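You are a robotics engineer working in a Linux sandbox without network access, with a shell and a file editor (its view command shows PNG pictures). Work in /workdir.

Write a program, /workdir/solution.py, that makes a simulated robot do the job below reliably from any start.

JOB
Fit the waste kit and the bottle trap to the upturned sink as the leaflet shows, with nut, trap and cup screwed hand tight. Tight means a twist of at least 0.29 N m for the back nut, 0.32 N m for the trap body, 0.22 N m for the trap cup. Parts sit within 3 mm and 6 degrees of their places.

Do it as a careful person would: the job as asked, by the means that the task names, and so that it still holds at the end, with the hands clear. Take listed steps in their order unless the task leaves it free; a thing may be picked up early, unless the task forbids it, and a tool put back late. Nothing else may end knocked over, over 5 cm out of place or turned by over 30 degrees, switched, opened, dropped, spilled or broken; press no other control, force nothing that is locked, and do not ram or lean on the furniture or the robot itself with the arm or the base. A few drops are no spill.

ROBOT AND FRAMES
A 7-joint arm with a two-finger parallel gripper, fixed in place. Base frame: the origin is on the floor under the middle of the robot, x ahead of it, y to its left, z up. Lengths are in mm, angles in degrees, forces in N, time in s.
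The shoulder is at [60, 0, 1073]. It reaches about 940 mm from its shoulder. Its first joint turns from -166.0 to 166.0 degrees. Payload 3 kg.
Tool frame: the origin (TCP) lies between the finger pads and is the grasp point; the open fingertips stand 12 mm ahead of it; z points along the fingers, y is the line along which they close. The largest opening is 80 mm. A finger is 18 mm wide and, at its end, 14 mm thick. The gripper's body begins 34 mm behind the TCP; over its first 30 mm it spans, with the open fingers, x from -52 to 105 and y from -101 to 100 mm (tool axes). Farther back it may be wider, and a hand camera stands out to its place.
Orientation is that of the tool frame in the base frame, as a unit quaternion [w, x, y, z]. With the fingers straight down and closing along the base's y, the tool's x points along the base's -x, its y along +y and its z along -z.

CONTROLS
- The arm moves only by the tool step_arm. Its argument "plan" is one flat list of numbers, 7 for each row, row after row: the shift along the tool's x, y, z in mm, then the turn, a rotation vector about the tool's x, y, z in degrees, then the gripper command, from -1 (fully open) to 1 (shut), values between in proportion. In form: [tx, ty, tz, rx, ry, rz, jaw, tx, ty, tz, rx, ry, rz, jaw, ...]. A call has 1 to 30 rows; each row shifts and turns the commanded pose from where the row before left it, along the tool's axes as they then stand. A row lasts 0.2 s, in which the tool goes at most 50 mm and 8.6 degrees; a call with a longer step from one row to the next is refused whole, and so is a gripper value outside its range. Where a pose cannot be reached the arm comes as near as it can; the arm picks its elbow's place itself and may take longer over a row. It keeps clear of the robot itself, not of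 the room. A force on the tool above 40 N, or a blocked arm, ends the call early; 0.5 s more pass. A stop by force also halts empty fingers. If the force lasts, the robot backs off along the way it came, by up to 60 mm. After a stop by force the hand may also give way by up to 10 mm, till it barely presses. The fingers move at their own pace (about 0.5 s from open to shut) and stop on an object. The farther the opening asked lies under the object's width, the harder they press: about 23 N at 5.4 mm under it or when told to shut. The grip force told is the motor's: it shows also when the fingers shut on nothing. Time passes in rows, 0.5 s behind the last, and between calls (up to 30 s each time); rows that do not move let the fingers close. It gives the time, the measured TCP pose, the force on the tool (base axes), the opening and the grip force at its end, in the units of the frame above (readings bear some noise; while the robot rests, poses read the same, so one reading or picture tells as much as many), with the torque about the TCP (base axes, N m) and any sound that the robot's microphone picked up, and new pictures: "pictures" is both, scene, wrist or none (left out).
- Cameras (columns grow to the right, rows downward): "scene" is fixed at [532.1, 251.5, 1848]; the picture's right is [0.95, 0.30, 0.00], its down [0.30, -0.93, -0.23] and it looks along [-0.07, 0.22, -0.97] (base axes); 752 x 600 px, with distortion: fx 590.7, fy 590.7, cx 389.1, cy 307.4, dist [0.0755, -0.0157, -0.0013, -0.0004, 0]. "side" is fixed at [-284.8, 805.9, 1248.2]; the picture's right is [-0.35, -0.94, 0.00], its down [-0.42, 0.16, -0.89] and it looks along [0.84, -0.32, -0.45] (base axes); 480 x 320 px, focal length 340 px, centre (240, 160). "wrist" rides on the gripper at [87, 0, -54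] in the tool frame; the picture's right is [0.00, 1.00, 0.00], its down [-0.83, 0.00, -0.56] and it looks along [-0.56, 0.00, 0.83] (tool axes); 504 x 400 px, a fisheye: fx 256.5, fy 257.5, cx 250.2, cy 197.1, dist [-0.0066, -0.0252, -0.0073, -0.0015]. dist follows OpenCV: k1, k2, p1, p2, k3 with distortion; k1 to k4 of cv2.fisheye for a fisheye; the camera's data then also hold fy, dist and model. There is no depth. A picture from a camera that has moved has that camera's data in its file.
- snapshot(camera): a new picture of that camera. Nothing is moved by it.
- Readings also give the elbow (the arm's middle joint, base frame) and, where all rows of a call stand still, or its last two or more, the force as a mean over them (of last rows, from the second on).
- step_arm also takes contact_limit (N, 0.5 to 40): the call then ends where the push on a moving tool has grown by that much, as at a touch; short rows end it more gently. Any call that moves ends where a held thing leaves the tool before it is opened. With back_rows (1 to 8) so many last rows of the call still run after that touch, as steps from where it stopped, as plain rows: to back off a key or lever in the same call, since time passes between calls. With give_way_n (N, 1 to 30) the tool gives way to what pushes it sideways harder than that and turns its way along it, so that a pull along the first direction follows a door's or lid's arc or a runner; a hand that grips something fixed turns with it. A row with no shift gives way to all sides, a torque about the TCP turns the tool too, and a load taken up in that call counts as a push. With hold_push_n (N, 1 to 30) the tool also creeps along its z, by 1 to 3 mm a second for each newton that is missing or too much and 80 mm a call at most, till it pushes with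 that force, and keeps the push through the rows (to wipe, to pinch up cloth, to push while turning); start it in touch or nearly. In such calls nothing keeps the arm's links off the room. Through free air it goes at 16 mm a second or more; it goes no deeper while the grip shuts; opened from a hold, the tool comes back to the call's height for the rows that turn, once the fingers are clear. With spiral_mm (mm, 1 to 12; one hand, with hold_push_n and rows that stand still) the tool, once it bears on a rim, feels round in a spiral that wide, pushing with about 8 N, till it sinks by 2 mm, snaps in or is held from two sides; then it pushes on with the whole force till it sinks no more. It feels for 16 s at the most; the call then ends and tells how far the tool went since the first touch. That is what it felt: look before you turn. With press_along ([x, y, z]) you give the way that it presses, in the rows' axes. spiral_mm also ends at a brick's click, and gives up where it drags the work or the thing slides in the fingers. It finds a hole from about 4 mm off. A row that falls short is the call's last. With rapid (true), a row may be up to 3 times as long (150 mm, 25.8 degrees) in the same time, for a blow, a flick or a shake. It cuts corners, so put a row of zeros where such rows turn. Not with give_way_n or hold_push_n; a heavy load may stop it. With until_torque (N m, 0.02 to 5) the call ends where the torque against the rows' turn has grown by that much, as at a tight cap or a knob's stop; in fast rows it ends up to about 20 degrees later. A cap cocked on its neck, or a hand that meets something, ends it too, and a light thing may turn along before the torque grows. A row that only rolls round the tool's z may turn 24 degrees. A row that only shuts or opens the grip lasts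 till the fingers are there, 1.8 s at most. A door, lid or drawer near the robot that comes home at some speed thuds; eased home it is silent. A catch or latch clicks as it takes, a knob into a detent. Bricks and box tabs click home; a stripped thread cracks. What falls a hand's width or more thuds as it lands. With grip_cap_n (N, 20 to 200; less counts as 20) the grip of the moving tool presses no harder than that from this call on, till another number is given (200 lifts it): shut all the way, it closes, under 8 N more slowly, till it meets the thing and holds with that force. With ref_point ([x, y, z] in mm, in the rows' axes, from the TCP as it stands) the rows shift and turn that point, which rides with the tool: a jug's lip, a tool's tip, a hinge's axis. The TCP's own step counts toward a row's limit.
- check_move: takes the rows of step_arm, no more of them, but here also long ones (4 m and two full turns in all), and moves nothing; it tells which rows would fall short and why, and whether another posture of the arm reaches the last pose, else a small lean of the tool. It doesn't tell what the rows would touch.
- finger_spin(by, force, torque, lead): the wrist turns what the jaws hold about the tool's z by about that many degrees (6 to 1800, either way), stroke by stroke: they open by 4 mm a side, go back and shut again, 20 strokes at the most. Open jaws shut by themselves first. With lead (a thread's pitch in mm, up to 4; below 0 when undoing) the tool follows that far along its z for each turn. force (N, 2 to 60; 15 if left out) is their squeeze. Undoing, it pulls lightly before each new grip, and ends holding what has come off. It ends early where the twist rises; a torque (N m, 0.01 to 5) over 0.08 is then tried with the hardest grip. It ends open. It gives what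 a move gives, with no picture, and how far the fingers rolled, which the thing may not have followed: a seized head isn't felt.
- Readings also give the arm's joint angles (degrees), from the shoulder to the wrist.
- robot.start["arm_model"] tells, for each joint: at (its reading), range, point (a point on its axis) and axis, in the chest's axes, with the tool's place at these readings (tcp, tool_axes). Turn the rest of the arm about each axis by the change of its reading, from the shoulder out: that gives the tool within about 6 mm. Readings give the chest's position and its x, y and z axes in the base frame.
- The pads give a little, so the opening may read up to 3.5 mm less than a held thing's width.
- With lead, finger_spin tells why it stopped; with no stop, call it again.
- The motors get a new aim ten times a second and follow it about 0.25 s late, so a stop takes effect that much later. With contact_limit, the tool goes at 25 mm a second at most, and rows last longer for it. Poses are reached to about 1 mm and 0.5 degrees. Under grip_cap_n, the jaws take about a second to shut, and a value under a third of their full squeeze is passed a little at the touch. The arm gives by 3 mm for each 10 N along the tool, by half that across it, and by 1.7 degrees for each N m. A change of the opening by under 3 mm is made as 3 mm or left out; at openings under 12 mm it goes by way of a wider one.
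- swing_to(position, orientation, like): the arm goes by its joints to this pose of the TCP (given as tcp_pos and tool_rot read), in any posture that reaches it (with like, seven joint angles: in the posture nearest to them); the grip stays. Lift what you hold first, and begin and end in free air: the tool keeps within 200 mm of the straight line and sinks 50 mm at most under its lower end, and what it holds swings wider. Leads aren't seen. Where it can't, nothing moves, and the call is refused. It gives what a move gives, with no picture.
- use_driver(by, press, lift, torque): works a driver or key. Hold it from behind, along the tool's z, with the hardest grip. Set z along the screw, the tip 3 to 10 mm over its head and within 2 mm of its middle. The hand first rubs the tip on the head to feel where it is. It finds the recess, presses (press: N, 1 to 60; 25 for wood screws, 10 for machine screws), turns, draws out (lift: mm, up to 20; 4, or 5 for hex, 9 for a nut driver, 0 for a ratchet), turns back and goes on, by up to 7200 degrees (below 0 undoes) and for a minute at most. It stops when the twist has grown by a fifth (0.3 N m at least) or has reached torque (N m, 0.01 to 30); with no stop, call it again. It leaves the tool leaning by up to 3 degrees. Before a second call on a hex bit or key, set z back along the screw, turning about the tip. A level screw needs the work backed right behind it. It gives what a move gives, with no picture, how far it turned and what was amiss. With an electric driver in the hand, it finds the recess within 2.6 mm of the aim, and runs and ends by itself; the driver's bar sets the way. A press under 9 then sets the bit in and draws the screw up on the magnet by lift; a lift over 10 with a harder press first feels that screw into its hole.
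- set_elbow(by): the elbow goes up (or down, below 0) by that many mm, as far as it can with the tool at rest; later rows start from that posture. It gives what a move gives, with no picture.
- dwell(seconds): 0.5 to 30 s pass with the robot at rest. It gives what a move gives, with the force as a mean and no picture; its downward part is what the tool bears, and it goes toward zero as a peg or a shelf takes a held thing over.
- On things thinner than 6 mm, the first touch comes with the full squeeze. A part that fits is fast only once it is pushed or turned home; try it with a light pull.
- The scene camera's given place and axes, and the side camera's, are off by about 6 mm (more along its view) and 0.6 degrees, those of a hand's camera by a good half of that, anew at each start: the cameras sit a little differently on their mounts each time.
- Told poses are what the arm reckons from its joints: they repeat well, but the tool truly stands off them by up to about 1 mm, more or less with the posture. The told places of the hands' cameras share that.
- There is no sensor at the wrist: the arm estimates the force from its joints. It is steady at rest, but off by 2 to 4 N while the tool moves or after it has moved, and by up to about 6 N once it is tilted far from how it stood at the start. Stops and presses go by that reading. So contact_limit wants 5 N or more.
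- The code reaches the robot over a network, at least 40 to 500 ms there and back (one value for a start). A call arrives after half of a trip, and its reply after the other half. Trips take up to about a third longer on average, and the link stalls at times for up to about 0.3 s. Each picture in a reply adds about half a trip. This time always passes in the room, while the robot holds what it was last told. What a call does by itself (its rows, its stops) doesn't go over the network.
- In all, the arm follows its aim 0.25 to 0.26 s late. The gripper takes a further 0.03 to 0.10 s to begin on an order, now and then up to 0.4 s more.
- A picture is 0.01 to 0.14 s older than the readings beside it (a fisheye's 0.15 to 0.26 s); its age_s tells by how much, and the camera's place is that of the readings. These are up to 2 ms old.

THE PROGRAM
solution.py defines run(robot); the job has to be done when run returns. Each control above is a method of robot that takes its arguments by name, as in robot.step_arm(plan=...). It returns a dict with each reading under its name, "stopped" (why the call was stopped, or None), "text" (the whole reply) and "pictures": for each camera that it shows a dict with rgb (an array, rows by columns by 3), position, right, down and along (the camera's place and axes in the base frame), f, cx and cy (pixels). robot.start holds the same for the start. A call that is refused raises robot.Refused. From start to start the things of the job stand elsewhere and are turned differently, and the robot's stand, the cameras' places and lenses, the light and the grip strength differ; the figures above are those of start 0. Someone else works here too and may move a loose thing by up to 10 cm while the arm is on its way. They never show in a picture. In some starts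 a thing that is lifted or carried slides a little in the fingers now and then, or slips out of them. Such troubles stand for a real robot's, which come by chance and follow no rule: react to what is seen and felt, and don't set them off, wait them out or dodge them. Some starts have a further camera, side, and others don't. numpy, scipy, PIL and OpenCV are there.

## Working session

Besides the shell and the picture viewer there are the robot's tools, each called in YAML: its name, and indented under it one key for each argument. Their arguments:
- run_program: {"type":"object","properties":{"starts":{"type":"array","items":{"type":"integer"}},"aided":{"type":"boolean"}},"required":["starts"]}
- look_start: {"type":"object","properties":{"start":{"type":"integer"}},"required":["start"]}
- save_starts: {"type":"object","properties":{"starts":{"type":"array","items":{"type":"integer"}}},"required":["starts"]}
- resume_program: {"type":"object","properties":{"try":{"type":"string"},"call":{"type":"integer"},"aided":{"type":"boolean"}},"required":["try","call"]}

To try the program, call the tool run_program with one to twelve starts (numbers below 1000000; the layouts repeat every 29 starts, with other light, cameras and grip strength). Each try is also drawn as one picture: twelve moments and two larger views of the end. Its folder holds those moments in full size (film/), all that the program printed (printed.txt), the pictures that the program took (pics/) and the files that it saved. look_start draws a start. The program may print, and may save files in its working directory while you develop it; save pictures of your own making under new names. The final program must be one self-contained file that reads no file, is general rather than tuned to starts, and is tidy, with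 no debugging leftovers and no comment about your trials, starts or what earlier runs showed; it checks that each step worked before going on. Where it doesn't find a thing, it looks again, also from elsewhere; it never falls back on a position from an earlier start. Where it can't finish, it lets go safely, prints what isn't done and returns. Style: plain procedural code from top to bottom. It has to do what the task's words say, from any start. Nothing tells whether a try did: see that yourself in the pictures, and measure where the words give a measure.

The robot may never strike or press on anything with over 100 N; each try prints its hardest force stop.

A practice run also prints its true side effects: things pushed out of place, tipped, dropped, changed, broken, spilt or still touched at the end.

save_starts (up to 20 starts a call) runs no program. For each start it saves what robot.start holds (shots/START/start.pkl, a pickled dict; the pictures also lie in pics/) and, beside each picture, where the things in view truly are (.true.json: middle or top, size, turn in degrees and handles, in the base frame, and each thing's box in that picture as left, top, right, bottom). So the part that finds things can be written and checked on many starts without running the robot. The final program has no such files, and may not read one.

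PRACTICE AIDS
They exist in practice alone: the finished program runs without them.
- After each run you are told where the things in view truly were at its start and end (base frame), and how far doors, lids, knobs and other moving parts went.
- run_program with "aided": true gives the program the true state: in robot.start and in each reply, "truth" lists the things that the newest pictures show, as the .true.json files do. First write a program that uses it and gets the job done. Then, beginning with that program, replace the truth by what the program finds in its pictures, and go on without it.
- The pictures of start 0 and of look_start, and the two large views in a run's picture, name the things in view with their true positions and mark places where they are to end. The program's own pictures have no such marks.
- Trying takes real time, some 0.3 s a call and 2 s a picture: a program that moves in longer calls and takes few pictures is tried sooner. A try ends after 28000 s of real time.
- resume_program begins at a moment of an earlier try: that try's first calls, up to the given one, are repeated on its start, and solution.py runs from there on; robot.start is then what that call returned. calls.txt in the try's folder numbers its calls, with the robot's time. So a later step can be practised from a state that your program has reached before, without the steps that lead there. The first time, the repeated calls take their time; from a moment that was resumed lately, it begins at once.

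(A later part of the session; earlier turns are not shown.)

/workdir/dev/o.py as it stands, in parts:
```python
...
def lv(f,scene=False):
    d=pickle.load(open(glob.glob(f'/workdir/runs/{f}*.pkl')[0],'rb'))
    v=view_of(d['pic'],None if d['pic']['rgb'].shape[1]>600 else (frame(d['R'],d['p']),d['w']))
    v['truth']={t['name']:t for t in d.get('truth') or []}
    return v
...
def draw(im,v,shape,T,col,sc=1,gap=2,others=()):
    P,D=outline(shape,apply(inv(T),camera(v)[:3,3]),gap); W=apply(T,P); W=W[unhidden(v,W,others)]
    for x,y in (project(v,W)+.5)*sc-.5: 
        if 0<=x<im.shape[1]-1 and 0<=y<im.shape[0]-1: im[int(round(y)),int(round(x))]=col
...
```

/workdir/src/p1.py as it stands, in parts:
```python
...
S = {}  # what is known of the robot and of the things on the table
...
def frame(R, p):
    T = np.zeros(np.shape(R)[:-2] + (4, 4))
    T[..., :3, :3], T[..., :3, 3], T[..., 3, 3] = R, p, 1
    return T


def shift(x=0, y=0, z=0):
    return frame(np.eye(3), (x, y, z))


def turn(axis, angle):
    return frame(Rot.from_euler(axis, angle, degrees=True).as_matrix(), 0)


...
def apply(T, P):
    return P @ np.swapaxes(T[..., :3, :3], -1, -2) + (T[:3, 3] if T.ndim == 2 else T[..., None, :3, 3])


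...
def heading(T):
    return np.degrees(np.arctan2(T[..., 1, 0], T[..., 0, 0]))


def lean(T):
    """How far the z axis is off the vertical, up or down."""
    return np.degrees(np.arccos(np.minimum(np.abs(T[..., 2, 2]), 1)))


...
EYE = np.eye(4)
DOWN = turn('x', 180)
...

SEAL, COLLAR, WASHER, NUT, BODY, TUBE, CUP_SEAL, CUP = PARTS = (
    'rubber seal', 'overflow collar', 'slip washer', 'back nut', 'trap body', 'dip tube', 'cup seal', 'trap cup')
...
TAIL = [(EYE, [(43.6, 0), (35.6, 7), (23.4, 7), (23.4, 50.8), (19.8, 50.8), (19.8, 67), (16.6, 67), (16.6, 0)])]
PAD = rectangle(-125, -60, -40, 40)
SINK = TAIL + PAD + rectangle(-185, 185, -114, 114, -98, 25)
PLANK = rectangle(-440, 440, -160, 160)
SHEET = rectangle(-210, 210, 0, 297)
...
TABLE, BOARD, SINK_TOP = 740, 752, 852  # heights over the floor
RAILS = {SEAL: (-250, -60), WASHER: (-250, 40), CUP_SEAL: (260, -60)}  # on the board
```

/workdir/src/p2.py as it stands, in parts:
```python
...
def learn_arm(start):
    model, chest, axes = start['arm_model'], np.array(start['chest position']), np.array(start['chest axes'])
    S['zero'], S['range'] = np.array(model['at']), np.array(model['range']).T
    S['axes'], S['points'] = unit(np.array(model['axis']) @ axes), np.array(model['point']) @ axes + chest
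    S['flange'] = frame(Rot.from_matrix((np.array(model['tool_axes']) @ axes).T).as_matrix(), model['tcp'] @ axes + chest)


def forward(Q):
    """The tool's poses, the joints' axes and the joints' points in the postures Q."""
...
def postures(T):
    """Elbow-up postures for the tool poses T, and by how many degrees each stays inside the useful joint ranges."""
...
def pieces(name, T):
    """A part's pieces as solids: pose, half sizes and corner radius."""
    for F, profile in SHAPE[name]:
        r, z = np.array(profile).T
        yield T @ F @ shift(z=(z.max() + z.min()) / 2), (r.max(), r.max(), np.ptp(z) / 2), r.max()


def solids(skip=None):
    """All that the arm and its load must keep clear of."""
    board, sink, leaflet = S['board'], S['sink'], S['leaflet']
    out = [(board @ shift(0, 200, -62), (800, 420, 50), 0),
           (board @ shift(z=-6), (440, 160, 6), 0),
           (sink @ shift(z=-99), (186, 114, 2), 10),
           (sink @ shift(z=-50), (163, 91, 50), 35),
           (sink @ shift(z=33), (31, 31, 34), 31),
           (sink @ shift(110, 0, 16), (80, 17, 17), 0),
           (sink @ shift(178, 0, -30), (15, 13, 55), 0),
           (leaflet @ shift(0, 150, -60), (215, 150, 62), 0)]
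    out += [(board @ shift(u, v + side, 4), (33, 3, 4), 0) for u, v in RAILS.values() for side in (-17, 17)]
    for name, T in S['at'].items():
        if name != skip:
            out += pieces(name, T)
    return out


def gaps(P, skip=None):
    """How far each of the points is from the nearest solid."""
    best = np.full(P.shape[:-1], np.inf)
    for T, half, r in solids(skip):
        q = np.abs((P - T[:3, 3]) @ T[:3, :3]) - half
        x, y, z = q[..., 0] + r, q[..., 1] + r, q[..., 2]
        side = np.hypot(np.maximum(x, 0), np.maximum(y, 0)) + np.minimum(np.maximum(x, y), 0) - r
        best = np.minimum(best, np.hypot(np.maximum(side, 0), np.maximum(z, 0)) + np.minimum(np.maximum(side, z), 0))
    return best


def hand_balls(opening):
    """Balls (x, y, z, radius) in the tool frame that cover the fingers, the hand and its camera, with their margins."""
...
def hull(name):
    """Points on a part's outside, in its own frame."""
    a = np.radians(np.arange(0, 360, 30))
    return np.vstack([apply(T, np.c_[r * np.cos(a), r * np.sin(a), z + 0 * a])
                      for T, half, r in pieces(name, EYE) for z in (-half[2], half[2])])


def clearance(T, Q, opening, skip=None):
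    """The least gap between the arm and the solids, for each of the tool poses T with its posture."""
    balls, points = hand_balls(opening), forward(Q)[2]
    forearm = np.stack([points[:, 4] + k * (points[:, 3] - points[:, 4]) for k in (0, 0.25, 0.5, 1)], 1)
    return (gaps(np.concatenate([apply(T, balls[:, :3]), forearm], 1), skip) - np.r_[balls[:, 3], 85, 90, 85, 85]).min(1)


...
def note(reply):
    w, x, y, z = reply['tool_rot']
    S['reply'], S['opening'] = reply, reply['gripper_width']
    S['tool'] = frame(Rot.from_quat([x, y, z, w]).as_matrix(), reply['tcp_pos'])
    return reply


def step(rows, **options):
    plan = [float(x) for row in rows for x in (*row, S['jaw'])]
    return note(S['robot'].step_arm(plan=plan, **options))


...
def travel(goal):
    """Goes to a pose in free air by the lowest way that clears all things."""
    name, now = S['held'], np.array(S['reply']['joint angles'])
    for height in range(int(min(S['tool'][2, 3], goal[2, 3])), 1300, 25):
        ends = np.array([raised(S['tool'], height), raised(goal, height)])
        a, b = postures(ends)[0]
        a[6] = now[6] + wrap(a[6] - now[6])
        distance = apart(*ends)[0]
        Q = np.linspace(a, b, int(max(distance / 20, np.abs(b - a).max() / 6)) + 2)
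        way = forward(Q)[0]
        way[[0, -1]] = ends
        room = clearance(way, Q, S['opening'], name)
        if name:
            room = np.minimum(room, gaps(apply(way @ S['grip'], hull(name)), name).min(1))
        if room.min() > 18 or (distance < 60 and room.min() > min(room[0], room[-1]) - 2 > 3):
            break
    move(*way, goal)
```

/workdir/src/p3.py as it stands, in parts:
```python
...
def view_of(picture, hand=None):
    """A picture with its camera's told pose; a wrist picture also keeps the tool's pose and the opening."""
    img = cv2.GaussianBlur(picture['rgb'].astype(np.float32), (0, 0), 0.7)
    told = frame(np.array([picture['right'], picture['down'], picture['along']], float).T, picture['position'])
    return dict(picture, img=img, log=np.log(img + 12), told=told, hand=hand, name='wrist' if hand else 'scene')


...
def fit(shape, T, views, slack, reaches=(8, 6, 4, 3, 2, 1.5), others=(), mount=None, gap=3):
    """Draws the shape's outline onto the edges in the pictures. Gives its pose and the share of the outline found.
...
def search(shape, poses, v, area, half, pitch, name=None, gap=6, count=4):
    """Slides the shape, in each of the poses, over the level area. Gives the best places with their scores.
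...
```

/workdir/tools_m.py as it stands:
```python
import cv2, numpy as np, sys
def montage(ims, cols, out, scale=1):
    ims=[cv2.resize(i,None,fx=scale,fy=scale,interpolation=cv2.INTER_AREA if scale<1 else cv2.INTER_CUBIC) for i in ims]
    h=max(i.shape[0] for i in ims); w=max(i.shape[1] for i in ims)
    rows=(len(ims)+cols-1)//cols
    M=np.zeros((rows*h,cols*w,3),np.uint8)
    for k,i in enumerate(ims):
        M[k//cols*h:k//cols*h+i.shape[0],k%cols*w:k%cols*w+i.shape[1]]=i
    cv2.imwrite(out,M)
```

View /workdir/tmp/m.png

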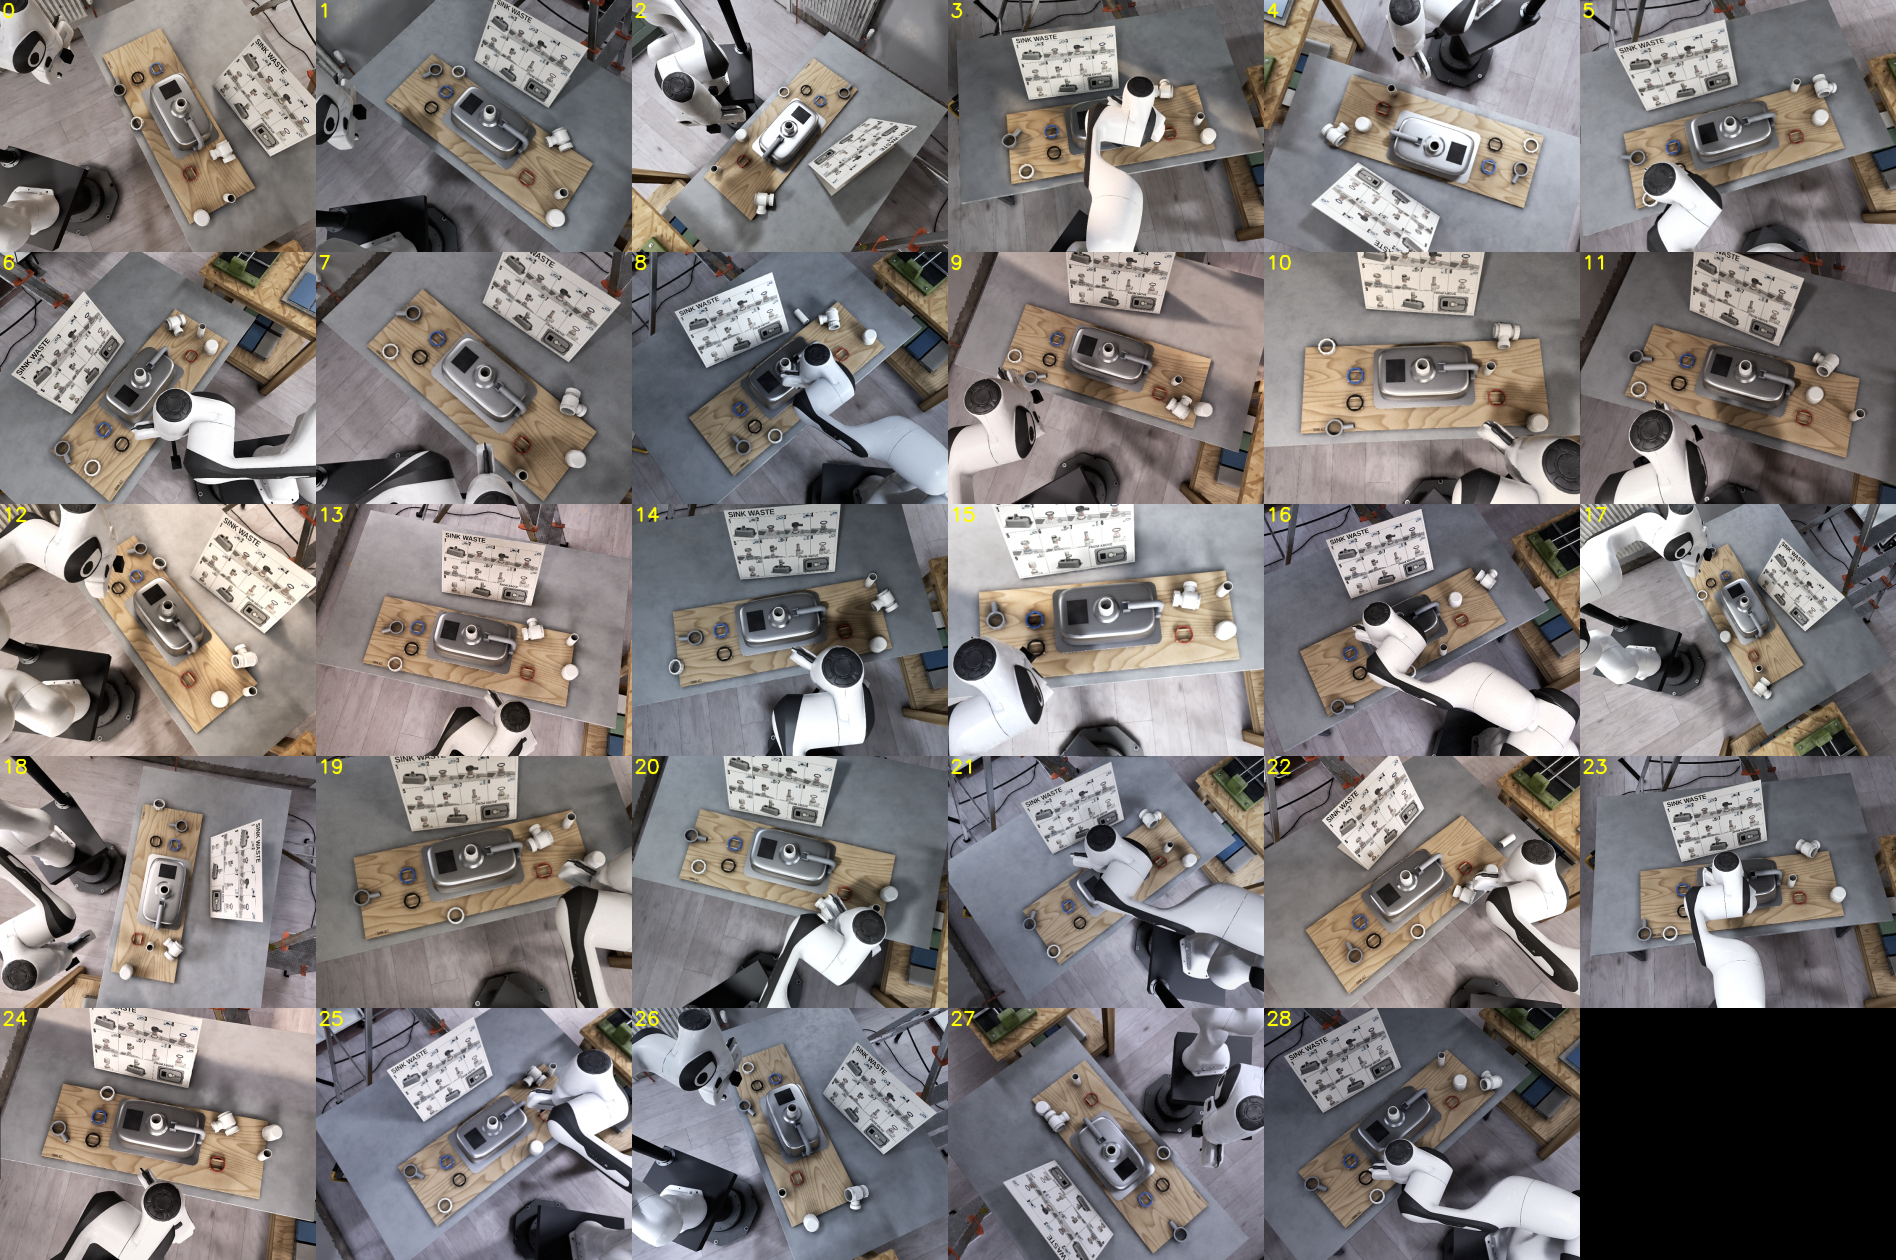

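```bash
cd /workdir && grep -n "def calib" -A22 dev/dbg.py; grep -n "def locate" -A12 dev/dbg.py; cat runs/010_start29/solution.py | tail -22; cat runs/017_start9/printed.txt | cut -c1-260 | head -70
```

```text
38:def calib(c):
39-    goto([c[0], c[1], 1050], down(225))
40-    V = []
41-    for yaw, z in ((135, 965), (225, 945), (315, 965), (225, 1000)):
42-        goto([c[0], c[1], z], down(yaw)); V.append(wrist('tail'))
43-    tail, q = fit(SHAPES['tail'], frame(np.eye(3), c), V, [5, 5, .2, .01, .01, .01], (12, 10, 8, 6, 4, 3, 2, 2, 1.5), mount=True)
44-    print('tail', ps(tail), q, S['mount'].round(2))
45-    return tail
46-
47-
48-def tz(n):
49-    for t in S['robot'].snapshot(camera='wrist')['truth']:
50-        if t['name'] == n: return t
51-
52-def tp(n):
53-    t = tz(n)
54-    print('   TRUE', n, t and (t['centre'], t['yaw'], t['tilt'], t['foot_top_z']))
55-    return t
56-
57-def over(p, R, z=1020):
58-    goto([S['p'][0], S['p'][1], max(z, S['p'][2])])
59-    goto([p[0], p[1], z], R)
60-
64:def locate(n, c, yaw=0):
65-    T, q = fit(SHAPES[n], upright(c, yaw), [wrist(n[:4])], [5, 5, .3, .1, .1, 5])
66-    print('  found', n, ps(T), round(q, 2))
67-    return T
68-
69-def in_hand(n, T, slack=(2, 2, 2, 3, 3, 3)):
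70-    T, q = fit(SHAPES[n], T, [wrist('held')], slack, (6, 4, 3, 2, 1.5))
71-    G = np.linalg.inv(tool()) @ T
72-    print('  in hand', n, ps(G), round(q, 2))
73-    return G
74-
75-def to(T, **kw):
76-    return goto(T[:3, 3], T[:3, :3], **kw)
    print(tag, 't', r['t'], 'p', r['tcp_pos'], 'F', r['wrist_force'], 'T', r['torque'], 'w', r['gripper_width'], r['grasp_force'], 'j', r['joint angles'], 'stop', r['stopped'])

def begin(robot):
    S['robot'] = robot
    S['jaw'] = -1
    note(robot.start)

def run(robot):
    np.set_printoptions(suppress=True, linewidth=200)
    begin(robot)
    a = np.degrees(np.arctan2(S['p'][1], S['p'][0] - 60))
    def at(az, d, z): return np.array([60 + d * np.cos(np.radians(az)), d * np.sin(np.radians(az)), z])
    def arc(a0, a1, d, z):
        for b in np.linspace(a0, a1, 2 + int(abs(a1 - a0) / 35))[1:]:
            goto(at(b, d, z), down(b + 180))
    goto(at(a, 380, 1150), down(a + 180))
    park = -35 if a < 45 else 125
    arc(a, park, 330, 1150); show('park')
    snap('scene', 'scene')
    b = park
    for k, az in enumerate((15, 45, 75) if a < 45 else (75, 45, 15)):
        arc(b, az, 480, 1080); b = az; show('over'); snap(f'over{int(az)}')
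None
push t 541.6 p [493.3, 582.0, 997.8] F [0.3, 2.1, 0.2] T [-0.28, -0.07, 0.07] w 12.2 j [ 69.  38. -22.  77.  14.  68.   1.] stop None
["joints allow a turn about the tool's z of: [130.0, -220.0]"]
   TRUE dip tube [701.0, 347.0, 789.0] 4.0 0 [752.0, 827.0]
[492.51 582.06 852.01] z [ 0. -0.  1.] yaw -45.0 0.6056714820759764
[614.39 333.36 762.07] z [ 0. -0.  1.] yaw 0.0 0.8666666666666667
grip t 570.1 p [594.2, 313.5, 772.9] F [-2.3, 1.9, 3.6] T [-0.23, -0.22, -0.09] w 3.6 j [  42.   40.  -11.  110.   14.   32. -114.] stop None
  in hand cup seal [  0.86 -28.71  11.11] z [-0.01 -0.01 -1.  ] yaw -44.9 0.7 moved [0.74 0.47]
   TRUE cup seal [614.0, 333.0, 786.0] -42.0 0 [783.0, 788.0]
  in hand cup seal [  0.68 -28.72  10.75] z [-0.01 -0.   -1.  ] yaw -44.9 0.76 moved [0.4  0.24]
above t 578.4 p [471.8, 602.7, 1052.1] F [0.5, 1.2, 1.0] T [-0.12, 0.19, -0.08] w 3.6 j [ 71.  37. -23.  71.  13.  75.   4.] stop None
  in hand cup seal [  0.83 -29.02  10.77] z [-0.01 -0.01 -1.  ] yaw -44.9 0.83 moved [0.33 0.4 ]
low t 580.9 p [472.8, 603.1, 1026.7] F [-1.4, 0.7, 0.4] T [-0.12, -0.13, 0.08] w 3.6 j [ 71.  38. -22.  73.  14.  72.   4.] stop None
   TRUE cup seal [493.0, 582.0, 1015.0] -132.0 0 [1013.0, 1018.0]
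   TRUE cup seal [492.0, 582.0, 980.0] -134.0 0 [978.0, 982.0]
[746.85 186.06 773.12] z [ 0.23 -0.22  0.95] yaw -45.1 0.6978193146417445
grip t 611.7 p [748.3, 184.9, 780.3] F [0.7, -0.8, 0.6] T [-0.09, 0.11, -0.14] w 61.0 j [ 29.  62. -26.  69.  41.  70.  38.] stop None
  in hand trap cup [-0.96 -0.43  8.19] z [-0.   -0.01 -1.  ] yaw 179.6 0.74 moved [0.98 0.55]
   TRUE trap cup [746.0, 186.0, 798.0] -126.0 18 [763.0, 833.0]
  in hand trap cup [-0.39 -0.46  8.58] z [-0.   -0.02 -1.  ] yaw 179.6 0.71 moved [0.69 0.02]
above t 621.5 p [521.3, 611.4, 1071.5] F [0.6, 0.1, 0.4] T [0.05, 0.06, 0.05] w 61.0 j [ 62.  49. -19.  47.  14.  86.   4.] stop None
[492.74 582.25 852.02] z [ 0. -0.  1.] yaw -45.0 0.6488294314381271
down t 631.1 p [492.1, 581.8, 1022.5] F [-0.5, 0.9, 2.7] T [-0.07, -0.03, 0.15] w 61.0 j [ 68.  36. -20.  75.  12.  70.   3.] stop stopped in row 6: the force on the tool changed by as much as was asked; the commanded pose now lies on the row's line, as far al
   TRUE trap cup [492.0, 582.0, 1015.0] -35.0 0 [990.0, 1040.0]
down t 635.2 p [492.8, 582.3, 1024.3] F [-1.3, 1.6, 1.9] T [-0.14, -0.08, 0.09] w 61.0 j [ 67.  36. -19.  75.  11.  71.   3.] stop stopped in row 4: the force on the tool changed by as much as was asked; the commanded pose now lies on the row's line, as far al
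   TRUE trap cup [492.0, 582.0, 1015.0] -33.0 0 [990.0, 1040.0]
down t 640.6 p [492.7, 582.9, 1024.6] F [-0.7, -0.3, 0.9] T [-0.18, -0.17, 0.03] w 61.0 j [ 67.  36. -19.  75.  11.  71.   4.] stop stopped in row 5: the force on the tool changed by as much as was asked; the commanded pose now lies on the row's line, as far a
   TRUE trap cup [492.0, 582.0, 1015.0] -33.0 0 [990.0, 1040.0]
down t 645.7 p [491.5, 583.3, 1026.3] F [1.8, 1.3, 2.3] T [-0.38, -0.14, -0.08] w 60.9 j [ 67.  36. -19.  75.  11.  71.   4.] stop stopped in row 4: the force on the tool changed by as much as was asked; the commanded pose now lies on the row's line, as far al
   TRUE trap cup [491.0, 583.0, 1015.0] -34.0 1 [989.0, 1041.0]
down t 651.1 p [490.5, 582.5, 1027.1] F [0.0, 1.8, -0.8] T [-0.19, 0.05, 0.06] w 60.8 j [ 67.  36. -19.  75.  10.  71.   4.] stop stopped in row 4: the force on the tool changed by as much as was asked; the commanded pose now lies on the row's line, as far alo
   TRUE trap cup [491.0, 582.0, 1016.0] -34.0 3 [988.0, 1043.0]
down t 656.2 p [491.6, 580.7, 1027.4] F [0.1, 1.8, 0.9] T [-0.26, -0.01, -0.07] w 60.8 j [ 67.  36. -19.  75.  10.  71.   4.] stop stopped in row 4: the force on the tool changed by as much as was asked; the commanded pose now lies on the row's line, as far al
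   TRUE trap cup [491.0, 580.0, 1016.0] -34.0 3 [989.0, 1043.0]
down t 661.4 p [493.1, 581.9, 1026.6] F [-1.1, 1.2, 1.2] T [-0.2, 0.12, -0.1] w 60.8 j [ 66.  36. -18.  75.  11.  71.   3.] stop stopped in row 4: the force on the tool changed by as much as was asked; the commanded pose now lies on the row's line, as far alon
   TRUE trap cup [493.0, 581.0, 1015.0] -34.0 1 [990.0, 1041.0]
spin t 725.4 p [492.9, 581.7, 1020.4] F [-2.2, 1.2, -0.4] T [-0.2, -0.28, -0.13] w 77.0 j [48. 35.  8. 76. -7. 69. 13.] stop None
['fingers rolled: 900.0', 'strokes: 7']
   TRUE trap cup [493.0, 581.0, 1009.0] 145.0 0 [984.0, 1034.0]
spin t 751.5 p [493.2, 581.2, 1020.2] F [1.5, 2.0, 0.2] T [-0.19, 0.11, 0.08] w 76.6 j [ 40.  36.  19.  76. -14.  70. -36.] stop the twist at the wrist rose to the torque asked for
['fingers rolled: 170.0', 'strokes: 4', 'stopped: the twist at the wrist rose to the torque asked for']
   TRUE trap cup [492.0, 581.0, 1007.0] -44.0 0 [982.0, 1032.0]
spin t 763.4 p [492.4, 581.7, 1020.2] F [-1.3, 1.1, -0.2] T [-0.13, -0.25, 0.01] w 76.6 j [ 41.  36.  18.  76. -12.  70. -30.] stop the twist at the wrist rose to the torque asked for
['fingers rolled: 1.0', 'strokes: 2', 'stopped: the twist at the wrist rose to the torque asked for']
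   TRUE trap cup [492.0, 581.0, 1007.0] -47.0 0 [982.0, 1032.0]
spin t 775.3 p [492.1, 581.7, 1020.6] F [-0.4, 2.1, 0.8] T [-0.28, -0.1, -0.04] w 77.7 j [ 42.  36.  16.  76. -10.  70. -16.] stop the twist at the wrist rose to the torque asked for
['fingers rolled: 1.0', 'strokes: 2', 'stopped: the twist at the wrist rose to the torque asked for']
   TRUE trap cup [492.0, 581.0, 1007.0] -48.0 0 [982.0, 1032.0]
spin t 787.1 p [491.7, 581.7, 1020.8] F [-1.2, 2.2, -0.9] T [-0.23, -0.16, -0.03] w 76.0 j [ 42.  36.  16.  76. -10.  70. -14.] stop the twist at the wrist rose to the torque asked for
['fingers rolled: 1.0', 'strokes: 2', 'stopped: the twist at the wrist rose to the torque asked for']
   TRUE trap cup [492.0, 582.0, 1007.0] -48.0 0 [982.0, 1032.0]
spin t 800.6 p [491.8, 581.7, 1020.8] F [0.3, 1.8, 1.0] T [-0.3, -0.04, -0.01] w 76.6 j [44. 36. 13. 75. -8. 70.  5.] stop the twist at the wrist rose to the torque asked for
['fingers rolled: 19.0', 'strokes: 2', 'stopped: the twist at the wrist rose to the torque asked for']
   TRUE trap cup [492.0, 582.0, 1007.0] -48.0 0 [982.0, 1032.0]
```

```bash
cd /workdir && python3 - <<'E'
s=open('src/p1.py').read()
s=s.replace('''SEAL, COLLAR, WASHER, NUT''','''def moved(shape, T):
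    return [(None, apply(T, np.array(data, float))) if F is None else (T @ F, data) for F, data in shape]


SEAL, COLLAR, WASHER, NUT''',1)
s=s.replace('''RAILS = {''','''SEAT = dict(zip(PARTS, (9, 21, 33, 42, 94.5, 122.5, 128, 155)))  # the fitted parts' middles, over the sink's top
RAILS = {''',1)
open('src/p1.py','w').write(s)
s=open('src/p2.py').read()
a=s.index('def solids'); b=s.index('def gaps')
s=s[:a]+'''def fixtures():
    """The table, the board with its rails, the sink with its pipe, and the leaflet, as solids."""
    board, sink, leaflet = S['board'], S['sink'], S['leaflet']
    rails = [(board @ shift(u, v + side, 4), (33, 3, 4), 0) for u, v in RAILS.values() for side in (-17, 17)]
    return rails + [(board @ shift(0, 200, -62), (800, 420, 50), 0),
                    (board @ shift(z=-6), (440, 160, 6), 0),
                    (sink @ shift(z=-99), (186, 114, 2), 10),
                    (sink @ shift(z=-50), (163, 91, 50), 35),
                    (sink @ shift(z=33), (24, 24, 34), 24),
                    (sink @ shift(110, 0, 16), (80, 17, 17), 0),
                    (sink @ shift(178, 0, -30), (15, 13, 55), 0),
                    (leaflet @ shift(0, 150, -60), (215, 150, 62), 0)]


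def solids(skip=None):
    """All that the arm and its load must keep clear of."""
    return S['fixtures'] + [solid for name, T in S['at'].items() if name != skip for solid in pieces(name, T)]


'''+s[b:]
s=s.replace('''def gaps(P, skip=None):
    """How far each of the points is from the nearest solid."""
    best = np.full(P.shape[:-1], np.inf)
    for T, half, r in solids(skip):''','''def gaps(P, things):
    """How far each of the points is from the nearest of the solids."""
    best = np.full(P.shape[:-1], np.inf)
    for T, half, r in things:''')
s=s.replace('''def clearance(T, Q, opening, skip=None):
    """The least gap between the arm and the solids, for each of the tool poses T with its posture."""
    balls, points = hand_balls(opening), forward(Q)[2]
    forearm = np.stack([points[:, 4] + k * (points[:, 3] - points[:, 4]) for k in (0, 0.25, 0.5, 1)], 1)
    return (gaps(np.concatenate([apply(T, balls[:, :3]), forearm], 1), skip) - np.r_[balls[:, 3], 85, 90, 85, 85]).min(1)
''','''def clearance(T, Q, opening, things, tips=1):
    """The least gap between the arm and the solids, for each of the tool poses T with its posture.

    The gaps at the fingers' ends count tips times.
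    """
    balls, points = hand_balls(opening), forward(Q)[2]
    forearm = np.stack([points[:, 4] + k * (points[:, 3] - points[:, 4]) for k in (0, 0.25, 0.5, 1)], 1)
    room = gaps(np.concatenate([apply(T, balls[:, :3]), forearm], 1), things) - np.r_[balls[:, 3], 85, 90, 85, 85]
    return (room * np.r_[np.where(balls[:, 2] > -5, tips, 1), 1, 1, 1, 1]).min(1)
''')
s=s.replace("room = clearance(way, Q, S['opening'], name)","room = clearance(way, Q, S['opening'], solids(name))").replace("hull(name)), name).min(1))","hull(name)), solids(name)).min(1))")
open('src/p2.py','w').write(s)
E
cat > src/p4.py <<'E'


# ---------------------------------------------------------------- finding the things

def look(name='wrist'):
    reply = step([np.zeros(6)], pictures=name)
    return view_of(reply['pictures'][name], (S['tool'], S['opening']) if name == 'wrist' else None)


def look_from_above(side):
    """Swings the arm off the table, to its left (1) or right (-1), and gives the scene camera's picture."""
    travel(shift(*S['points'][0][:2], 1150) @ turn('z', 45 + 80 * side) @ shift(330) @ turn('z', 180) @ DOWN)
    return look('scene')


def look_around(target, count, name=None, least=140):
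    """Points the hand's camera at the target from so many sides, and gives the pictures."""
    ways = np.array([(a, b, d) for a in range(0, 360, 15) for b in (0, 15, 30) for d in least + np.array([0, 30, 60, 100, 140])])
    poses = np.array([shift(*target) @ turn('z', a) @ turn('y', b) @ DOWN @ shift(0.56 * d - 87, 0, 54 - 0.83 * d) for a, b, d in ways])
    Q, margin = postures(poses)
    sight = target + np.linspace(0.3, 1, 8)[:, None] * (apply(poses, np.array([[87, 0, -54]])) - target)
    cost = ways[:, 1] / 15 + ways[:, 2] / 60 + np.maximum(0, 25 - gaps(sight, solids(name)).min(1)) / 6
    cost[(margin < 5) | (clearance(poses, Q, 80, solids()) < 20) | (poses[:, 2, 3] < SINK_TOP + 15)] = np.inf
    if np.isinf(cost.min()):
        raise RuntimeError('the camera cannot be brought there')
    views = []
    for _ in range(count):
        i = (cost + np.abs(Q - S['reply']['joint angles']).max(1) / 120).argmin()
        travel(poses[i])
        views.append(look())
        cost += 4 * np.maximum(0, np.cos(np.radians(ways[:, 0] - ways[i, 0])))
    return views


def find_flat(shape, poses, v, area, half, pitch, gap, slack):
    """The best fit of a large shape in the scene picture, with the share of its outline found."""
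    found = search(shape, poses, v, area, half, pitch, gap=2 * gap, count=6)
    return max((fit(shape, T, [v], slack, gap=gap) for _, T in found), key=lambda f: f[1])


def find_bench(v):
    """Finds the board, the sink and the leaflet in the scene picture. Tells whether all three are clear in it."""
    eye, along = v['told'][:3, 3], v['told'][:3, 2]
    middle, level = shift(*eye + along * (BOARD - eye[2]) / along[2]), (9, 9, 0.1, 0.01, 0.01, 2)
    S.pop('sink', None)
    board, a = find_flat(PLANK, [turn('z', a) for a in np.arange(-135, 45, 1.5)], v, middle, (350, 350), 7, 10, level)
    poses = [shift(z=SINK_TOP - BOARD) @ turn('z', a) for a in range(0, 360, 3)]
    S['sink'], b = find_flat(SINK, poses, v, board, (200, 80), 3, 4, level)
    poses = [shift(z=TABLE - BOARD) @ turn('z', a) @ turn('x', 62) for a in range(-36, 37, 2)]
    S['leaflet'], c = find_flat(SHEET, poses, v, board @ shift(0, 270), (250, 130), 5, 6, (9, 9, 0.1, 1, 1, 2))
    S['board'] = board
    S['fixtures'] = fixtures()
    return min(a, b, c) > 0.4


def calibrate(views, scene):
    """Finds the tail in the hand's pictures, and with it how both cameras sit on their mounts."""
    seen = [fit(TAIL, search(TAIL, [EYE], v, S['sink'], (30, 30), 1, gap=3)[0][1], [v], (3, 3, 6, 0.1, 0.1, 0.01))[0] for v in views]
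    A = np.vstack([np.c_[np.eye(3)[:, :2], -v['told'][:3, :3]] for v in views])
    x = np.linalg.lstsq(A, np.concatenate([T[:3, 3] - [0, 0, SINK_TOP] for T in seen]), rcond=None)[0]
    S['off']['wrist'][:3] = x[2:]
    sink = frame(S['sink'][:3, :3], [*x[:2], SINK_TOP])
    sink, share = fit(TAIL + PAD, sink, views, (3, 3, 0.2, 0.01, 0.01, 1), (5, 4, 3, 2, 2, 1.5), mount=[4, 4, 4, 0.4, 0.4, 0.4])
    for key in ('board', 'leaflet', 'sink'):
        S[key] = sink @ inv(S['sink']) @ S[key]
    S['fixtures'] = fixtures()
    bench = moved(PLANK, S['board']) + moved(SINK, S['sink'])
    fit(bench, EYE, [scene], [0.001] * 6, (12, 10, 8, 6, 4, 3, 2, 1.5), mount=[5, 5, 5, 0.6, 0.6, 0.6], gap=6)
    return share > 0.5
E
cat > dev/d1.py <<'E'

import pickle, time
def save(name, obj):
    if isinstance(obj, list): obj = [{k: x for k, x in v.items() if k not in ('img', 'log', 'tints') + PARTS} for v in obj]
    pickle.dump(obj, open(name + '.pkl', 'wb'))
def run(robot):
    np.set_printoptions(suppress=True, linewidth=200, precision=2)
    S.update(robot=robot, jaw=-1, held=None, at={}, fixtures=[], off={'wrist': np.zeros(6), 'scene': np.zeros(6)})
    learn_arm(robot.start); note(robot.start)
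    scene = look_from_above(1 if S['reply']['joint angles'][0] > 45 else -1)
    truth = {t['name']: t for t in S['reply']['truth']}
    print('bench', find_bench(scene), S['sink'][:3, 3], heading(S['sink']), S['board'][:3, 3], heading(S['board']), S['leaflet'][:3, 3], heading(S['leaflet']), lean(S['leaflet']))
    views = look_around(S['sink'][:3, 3] + [0, 0, 45], 4)
    save('scene', [scene]); save('tail', views)
    print('calib', calibrate(views, scene), S['sink'][:3, 3], heading(S['sink']), S['board'][:3, 3], S['off'])
    for t in S['reply']['truth']: truth.setdefault(t['name'], t)
    for n in PARTS:
        if n in truth: S['at'][n] = shift(*truth[n]['centre'])
    for n in PARTS:
        if n in truth:
            save(n.replace(' ', '_'), look_around(np.array(truth[n]['centre']) + np.random.randn(3) * 5, 2, n))
            for t in S['reply']['truth']: truth[t['name']] = t
    save('state', {'truth': truth, **{k: S[k] for k in ('sink', 'board', 'leaflet', 'off')}})
    print('t', S['reply']['t'])
E
cat src/p1.py src/p2.py src/p3.py src/p4.py dev/d1.py > solution.py
cat > dev/t3.py <<'E'
exec(open('/workdir/dev/o.py').read())
for s in range(int(sys.argv[1]),int(sys.argv[2])):
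    v=lv(f'010_start{s}/scene'); t0=time.time(); S['off']['scene']=np.zeros(6)
    B=shift(*v['truth'][SEAL]['centre'][:2],752)@turn('z',-45)@shift(250,60)
    print(s,find_bench(v),S['board'][:2,3]-B[:2,3],heading(S['board']).round(1),(inv(S['board'])@S['sink'])[:2,3],heading(S['sink']).round(1),(inv(S['board'])@S['leaflet'])[:3,3],heading(S['leaflet']).round(1),lean(S['leaflet']).round(1),round(time.time()-t0,1))
E
export OMP_NUM_THREADS=1; (python3 dev/t3.py 29 35 > tmp/a.txt &  python3 dev/t3.py 35 41 > tmp/b.txt; wait); cat tmp/a.txt tmp/b.txt
```

```text
29 True [-6.38  6.12] -44.3 [ 1.12 29.54] -44.2 [148.45 270.25 -12.  ] -37.6 58.1 2.1
30 True [ 8.8  -7.53] -45.1 [-4.64 31.49] -44.5 [-38.04 165.28 -12.  ] -44.9 63.4 1.2
31 True [4.52 4.72] -45.2 [-1.52 29.58] -45.2 [-143.19  255.7   -12.  ] -59.7 63.4 1.0
32 True [-1.37 10.09] -45.2 [ 4.24 28.67] -45.1 [-122.72  213.2   -12.  ] -46.8 59.5 1.1
33 True [  2.48 -15.34] -45.4 [-3.85 30.16] -44.9 [ 84.23 249.08 -11.99] -60.8 58.4 1.2
34 True [12.05  0.56] -45.3 [-3.83 28.87] -45.4 [-120.78  248.58  -12.  ] -41.8 61.6 1.0
35 True [-9.93 -4.69] -45.0 [-2.57 28.75] -45.2 [-74.5  223.29 -12.  ] -38.7 59.4 2.1
36 True [-10.31  15.17] -44.6 [ 4.63 29.14] -44.7 [ -6.16 293.43 -11.99] -40.1 58.5 1.0
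37 True [14.66 -3.86] -44.9 [-5.76 28.  ] -44.7 [-51.97 247.48 -11.99] -59.3 59.1 1.1
38 True [-3.42  0.86] -45.0 [ 2.75 30.93] -44.4 [-46.42 269.01 -12.  ] -35.0 60.0 1.1
39 True [-1.54  0.24] -44.7 [-0.44 29.75] -44.8 [ -8.14 288.47 -12.  ] -51.0 60.5 1.1
40 True [ 6.71 -6.39] -45.5 [-3.52 29.6 ] -45.3 [-114.25  242.78  -11.99] -53.5 58.3 1.1
```

```bash
cd /workdir && python3 - <<'E'
s=open('src/p4.py').read()
s=s.replace('''v, middle, (350, 350), 7, 10, level)
''','''v, middle, (350, 350), 7, 10, level)
    board, a = fit(PLANK, board, [v], (30, 30, 0.1, 0.01, 0.01, 5), mount=SCENE_SLACK, gap=10)
''').replace("mount=[5, 5, 5, 0.6, 0.6, 0.6]","mount=SCENE_SLACK").replace("mount=[4, 4, 4, 0.4, 0.4, 0.4]","mount=WRIST_SLACK")
s=s.replace('''def look(name''','''SCENE_SLACK, WRIST_SLACK = [5, 5, 8, 0.6, 0.6, 0.6], [4, 4, 4, 0.4, 0.4, 0.4]  # how far a camera may sit off its told pose


def look(name''',1)
open('src/p4.py','w').write(s)
E
cat >> dev/t3.py <<'E'
    im=v['rgb'][:,:,::-1].copy(); draw(im,v,PLANK,S['board'],(0,0,255)); draw(im,v,SINK,S['sink'],(0,255,0)); draw(im,v,SHEET,S['leaflet'],(255,0,255)); cv2.imwrite(f'tmp/b{s}.png',im)
E
export OMP_NUM_THREADS=1; (python3 dev/t3.py 29 35 > tmp/a.txt &  python3 dev/t3.py 35 41 > tmp/b.txt; wait); cat tmp/a.txt tmp/b.txt; python3 -c "
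import cv2
from tools_m import montage
montage([cv2.imread(f'tmp/b{s}.png') for s in (29,30,32,36,39,38)],3,'tmp/m.png',0.85)"
```

```text
29 True [-4.29  1.05] -44.3 [-0.02 29.83] -44.3 [148.07 275.58 -12.  ] -35.0 61.3 1.2
30 True [ 0.61 -2.53] -45.1 [-0.34 30.74] -45.2 [-50.87 265.79 -12.  ] -44.2 61.3 1.2
31 True [1.3  2.53] -45.2 [-0.74 30.  ] -45.2 [-142.47  258.68  -12.  ] -58.4 60.4 1.2
32 True [-4.93 11.77] -45.3 [ 0.69 30.1 ] -45.5 [-127.16  220.52  -12.  ] -45.5 60.3 1.5
33 True [ 2.16 -7.  ] -45.4 [-0.61 30.73] -45.4 [ 86.9  251.64 -11.99] -60.6 61.1 1.1
34 True [9.34 2.54] -45.3 [-0.76 30.15] -45.2 [-116.34  251.96  -12.  ] -41.7 61.5 1.1
35 True [-4.29  4.69] -45.0 [ 0.69 30.25] -45.3 [-70.59 235.02 -12.  ] -35.5 61.2 1.2
36 True [-5.51  9.07] -44.6 [ 0.84 29.9 ] -44.7 [ -5.26 298.42 -12.  ] -36.1 62.3 1.2
37 True [6.09 2.62] -45.0 [-0.44 29.59] -45.1 [-44.83 250.4  -11.99] -59.6 57.8 1.1
38 True [-4.13  0.05] -45.0 [ 0.44 30.36] -44.8 [-43.67 277.56 -12.  ] -35.6 61.4 1.2
39 True [-0.81 -2.57] -44.8 [ 0.58 30.39] -44.9 [ -7.22 290.88 -12.  ] -50.9 61.9 1.2
40 True [ 6.04 -6.12] -45.5 [-0.77 31.  ] -45.5 [-112.71  244.91  -12.  ] -53.5 61.3 1.1
```

View /workdir/tmp/m.png

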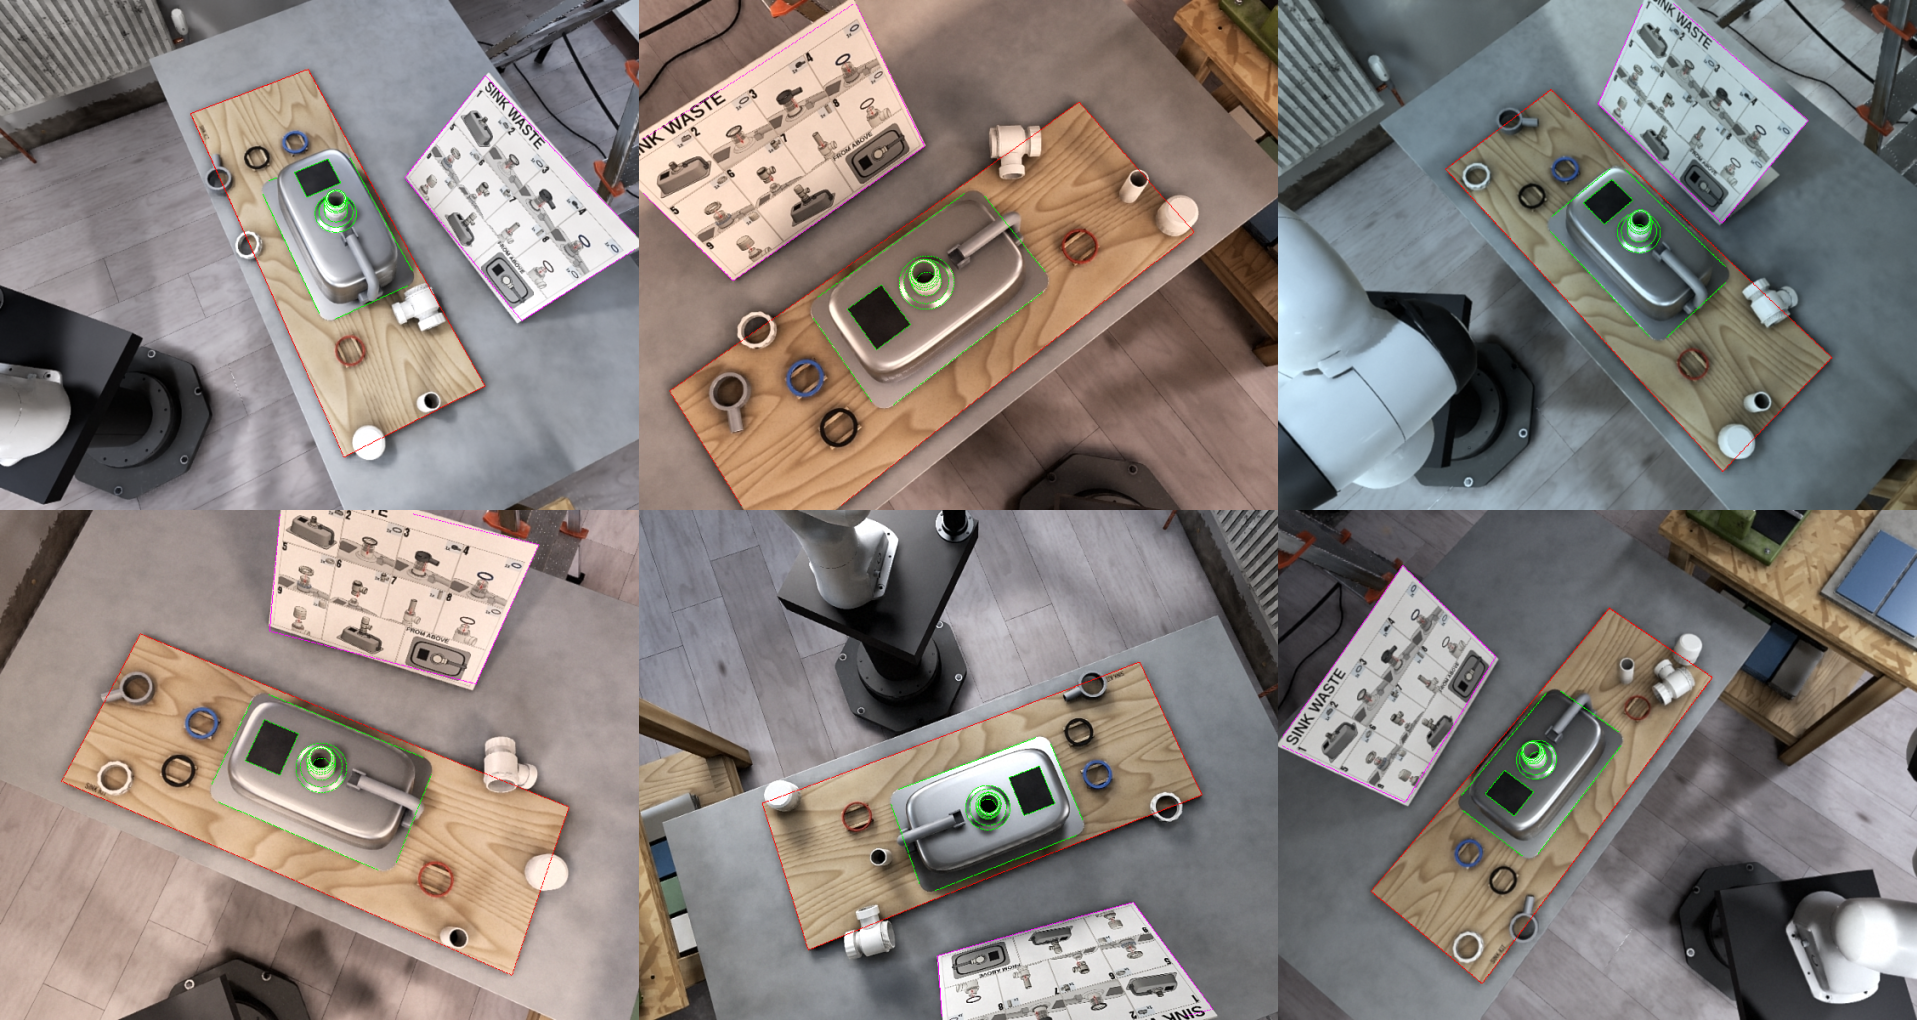

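```bash
cd /workdir && cat src/p1.py src/p2.py src/p3.py src/p4.py dev/d1.py > solution.py
```

```text
(no output)
```

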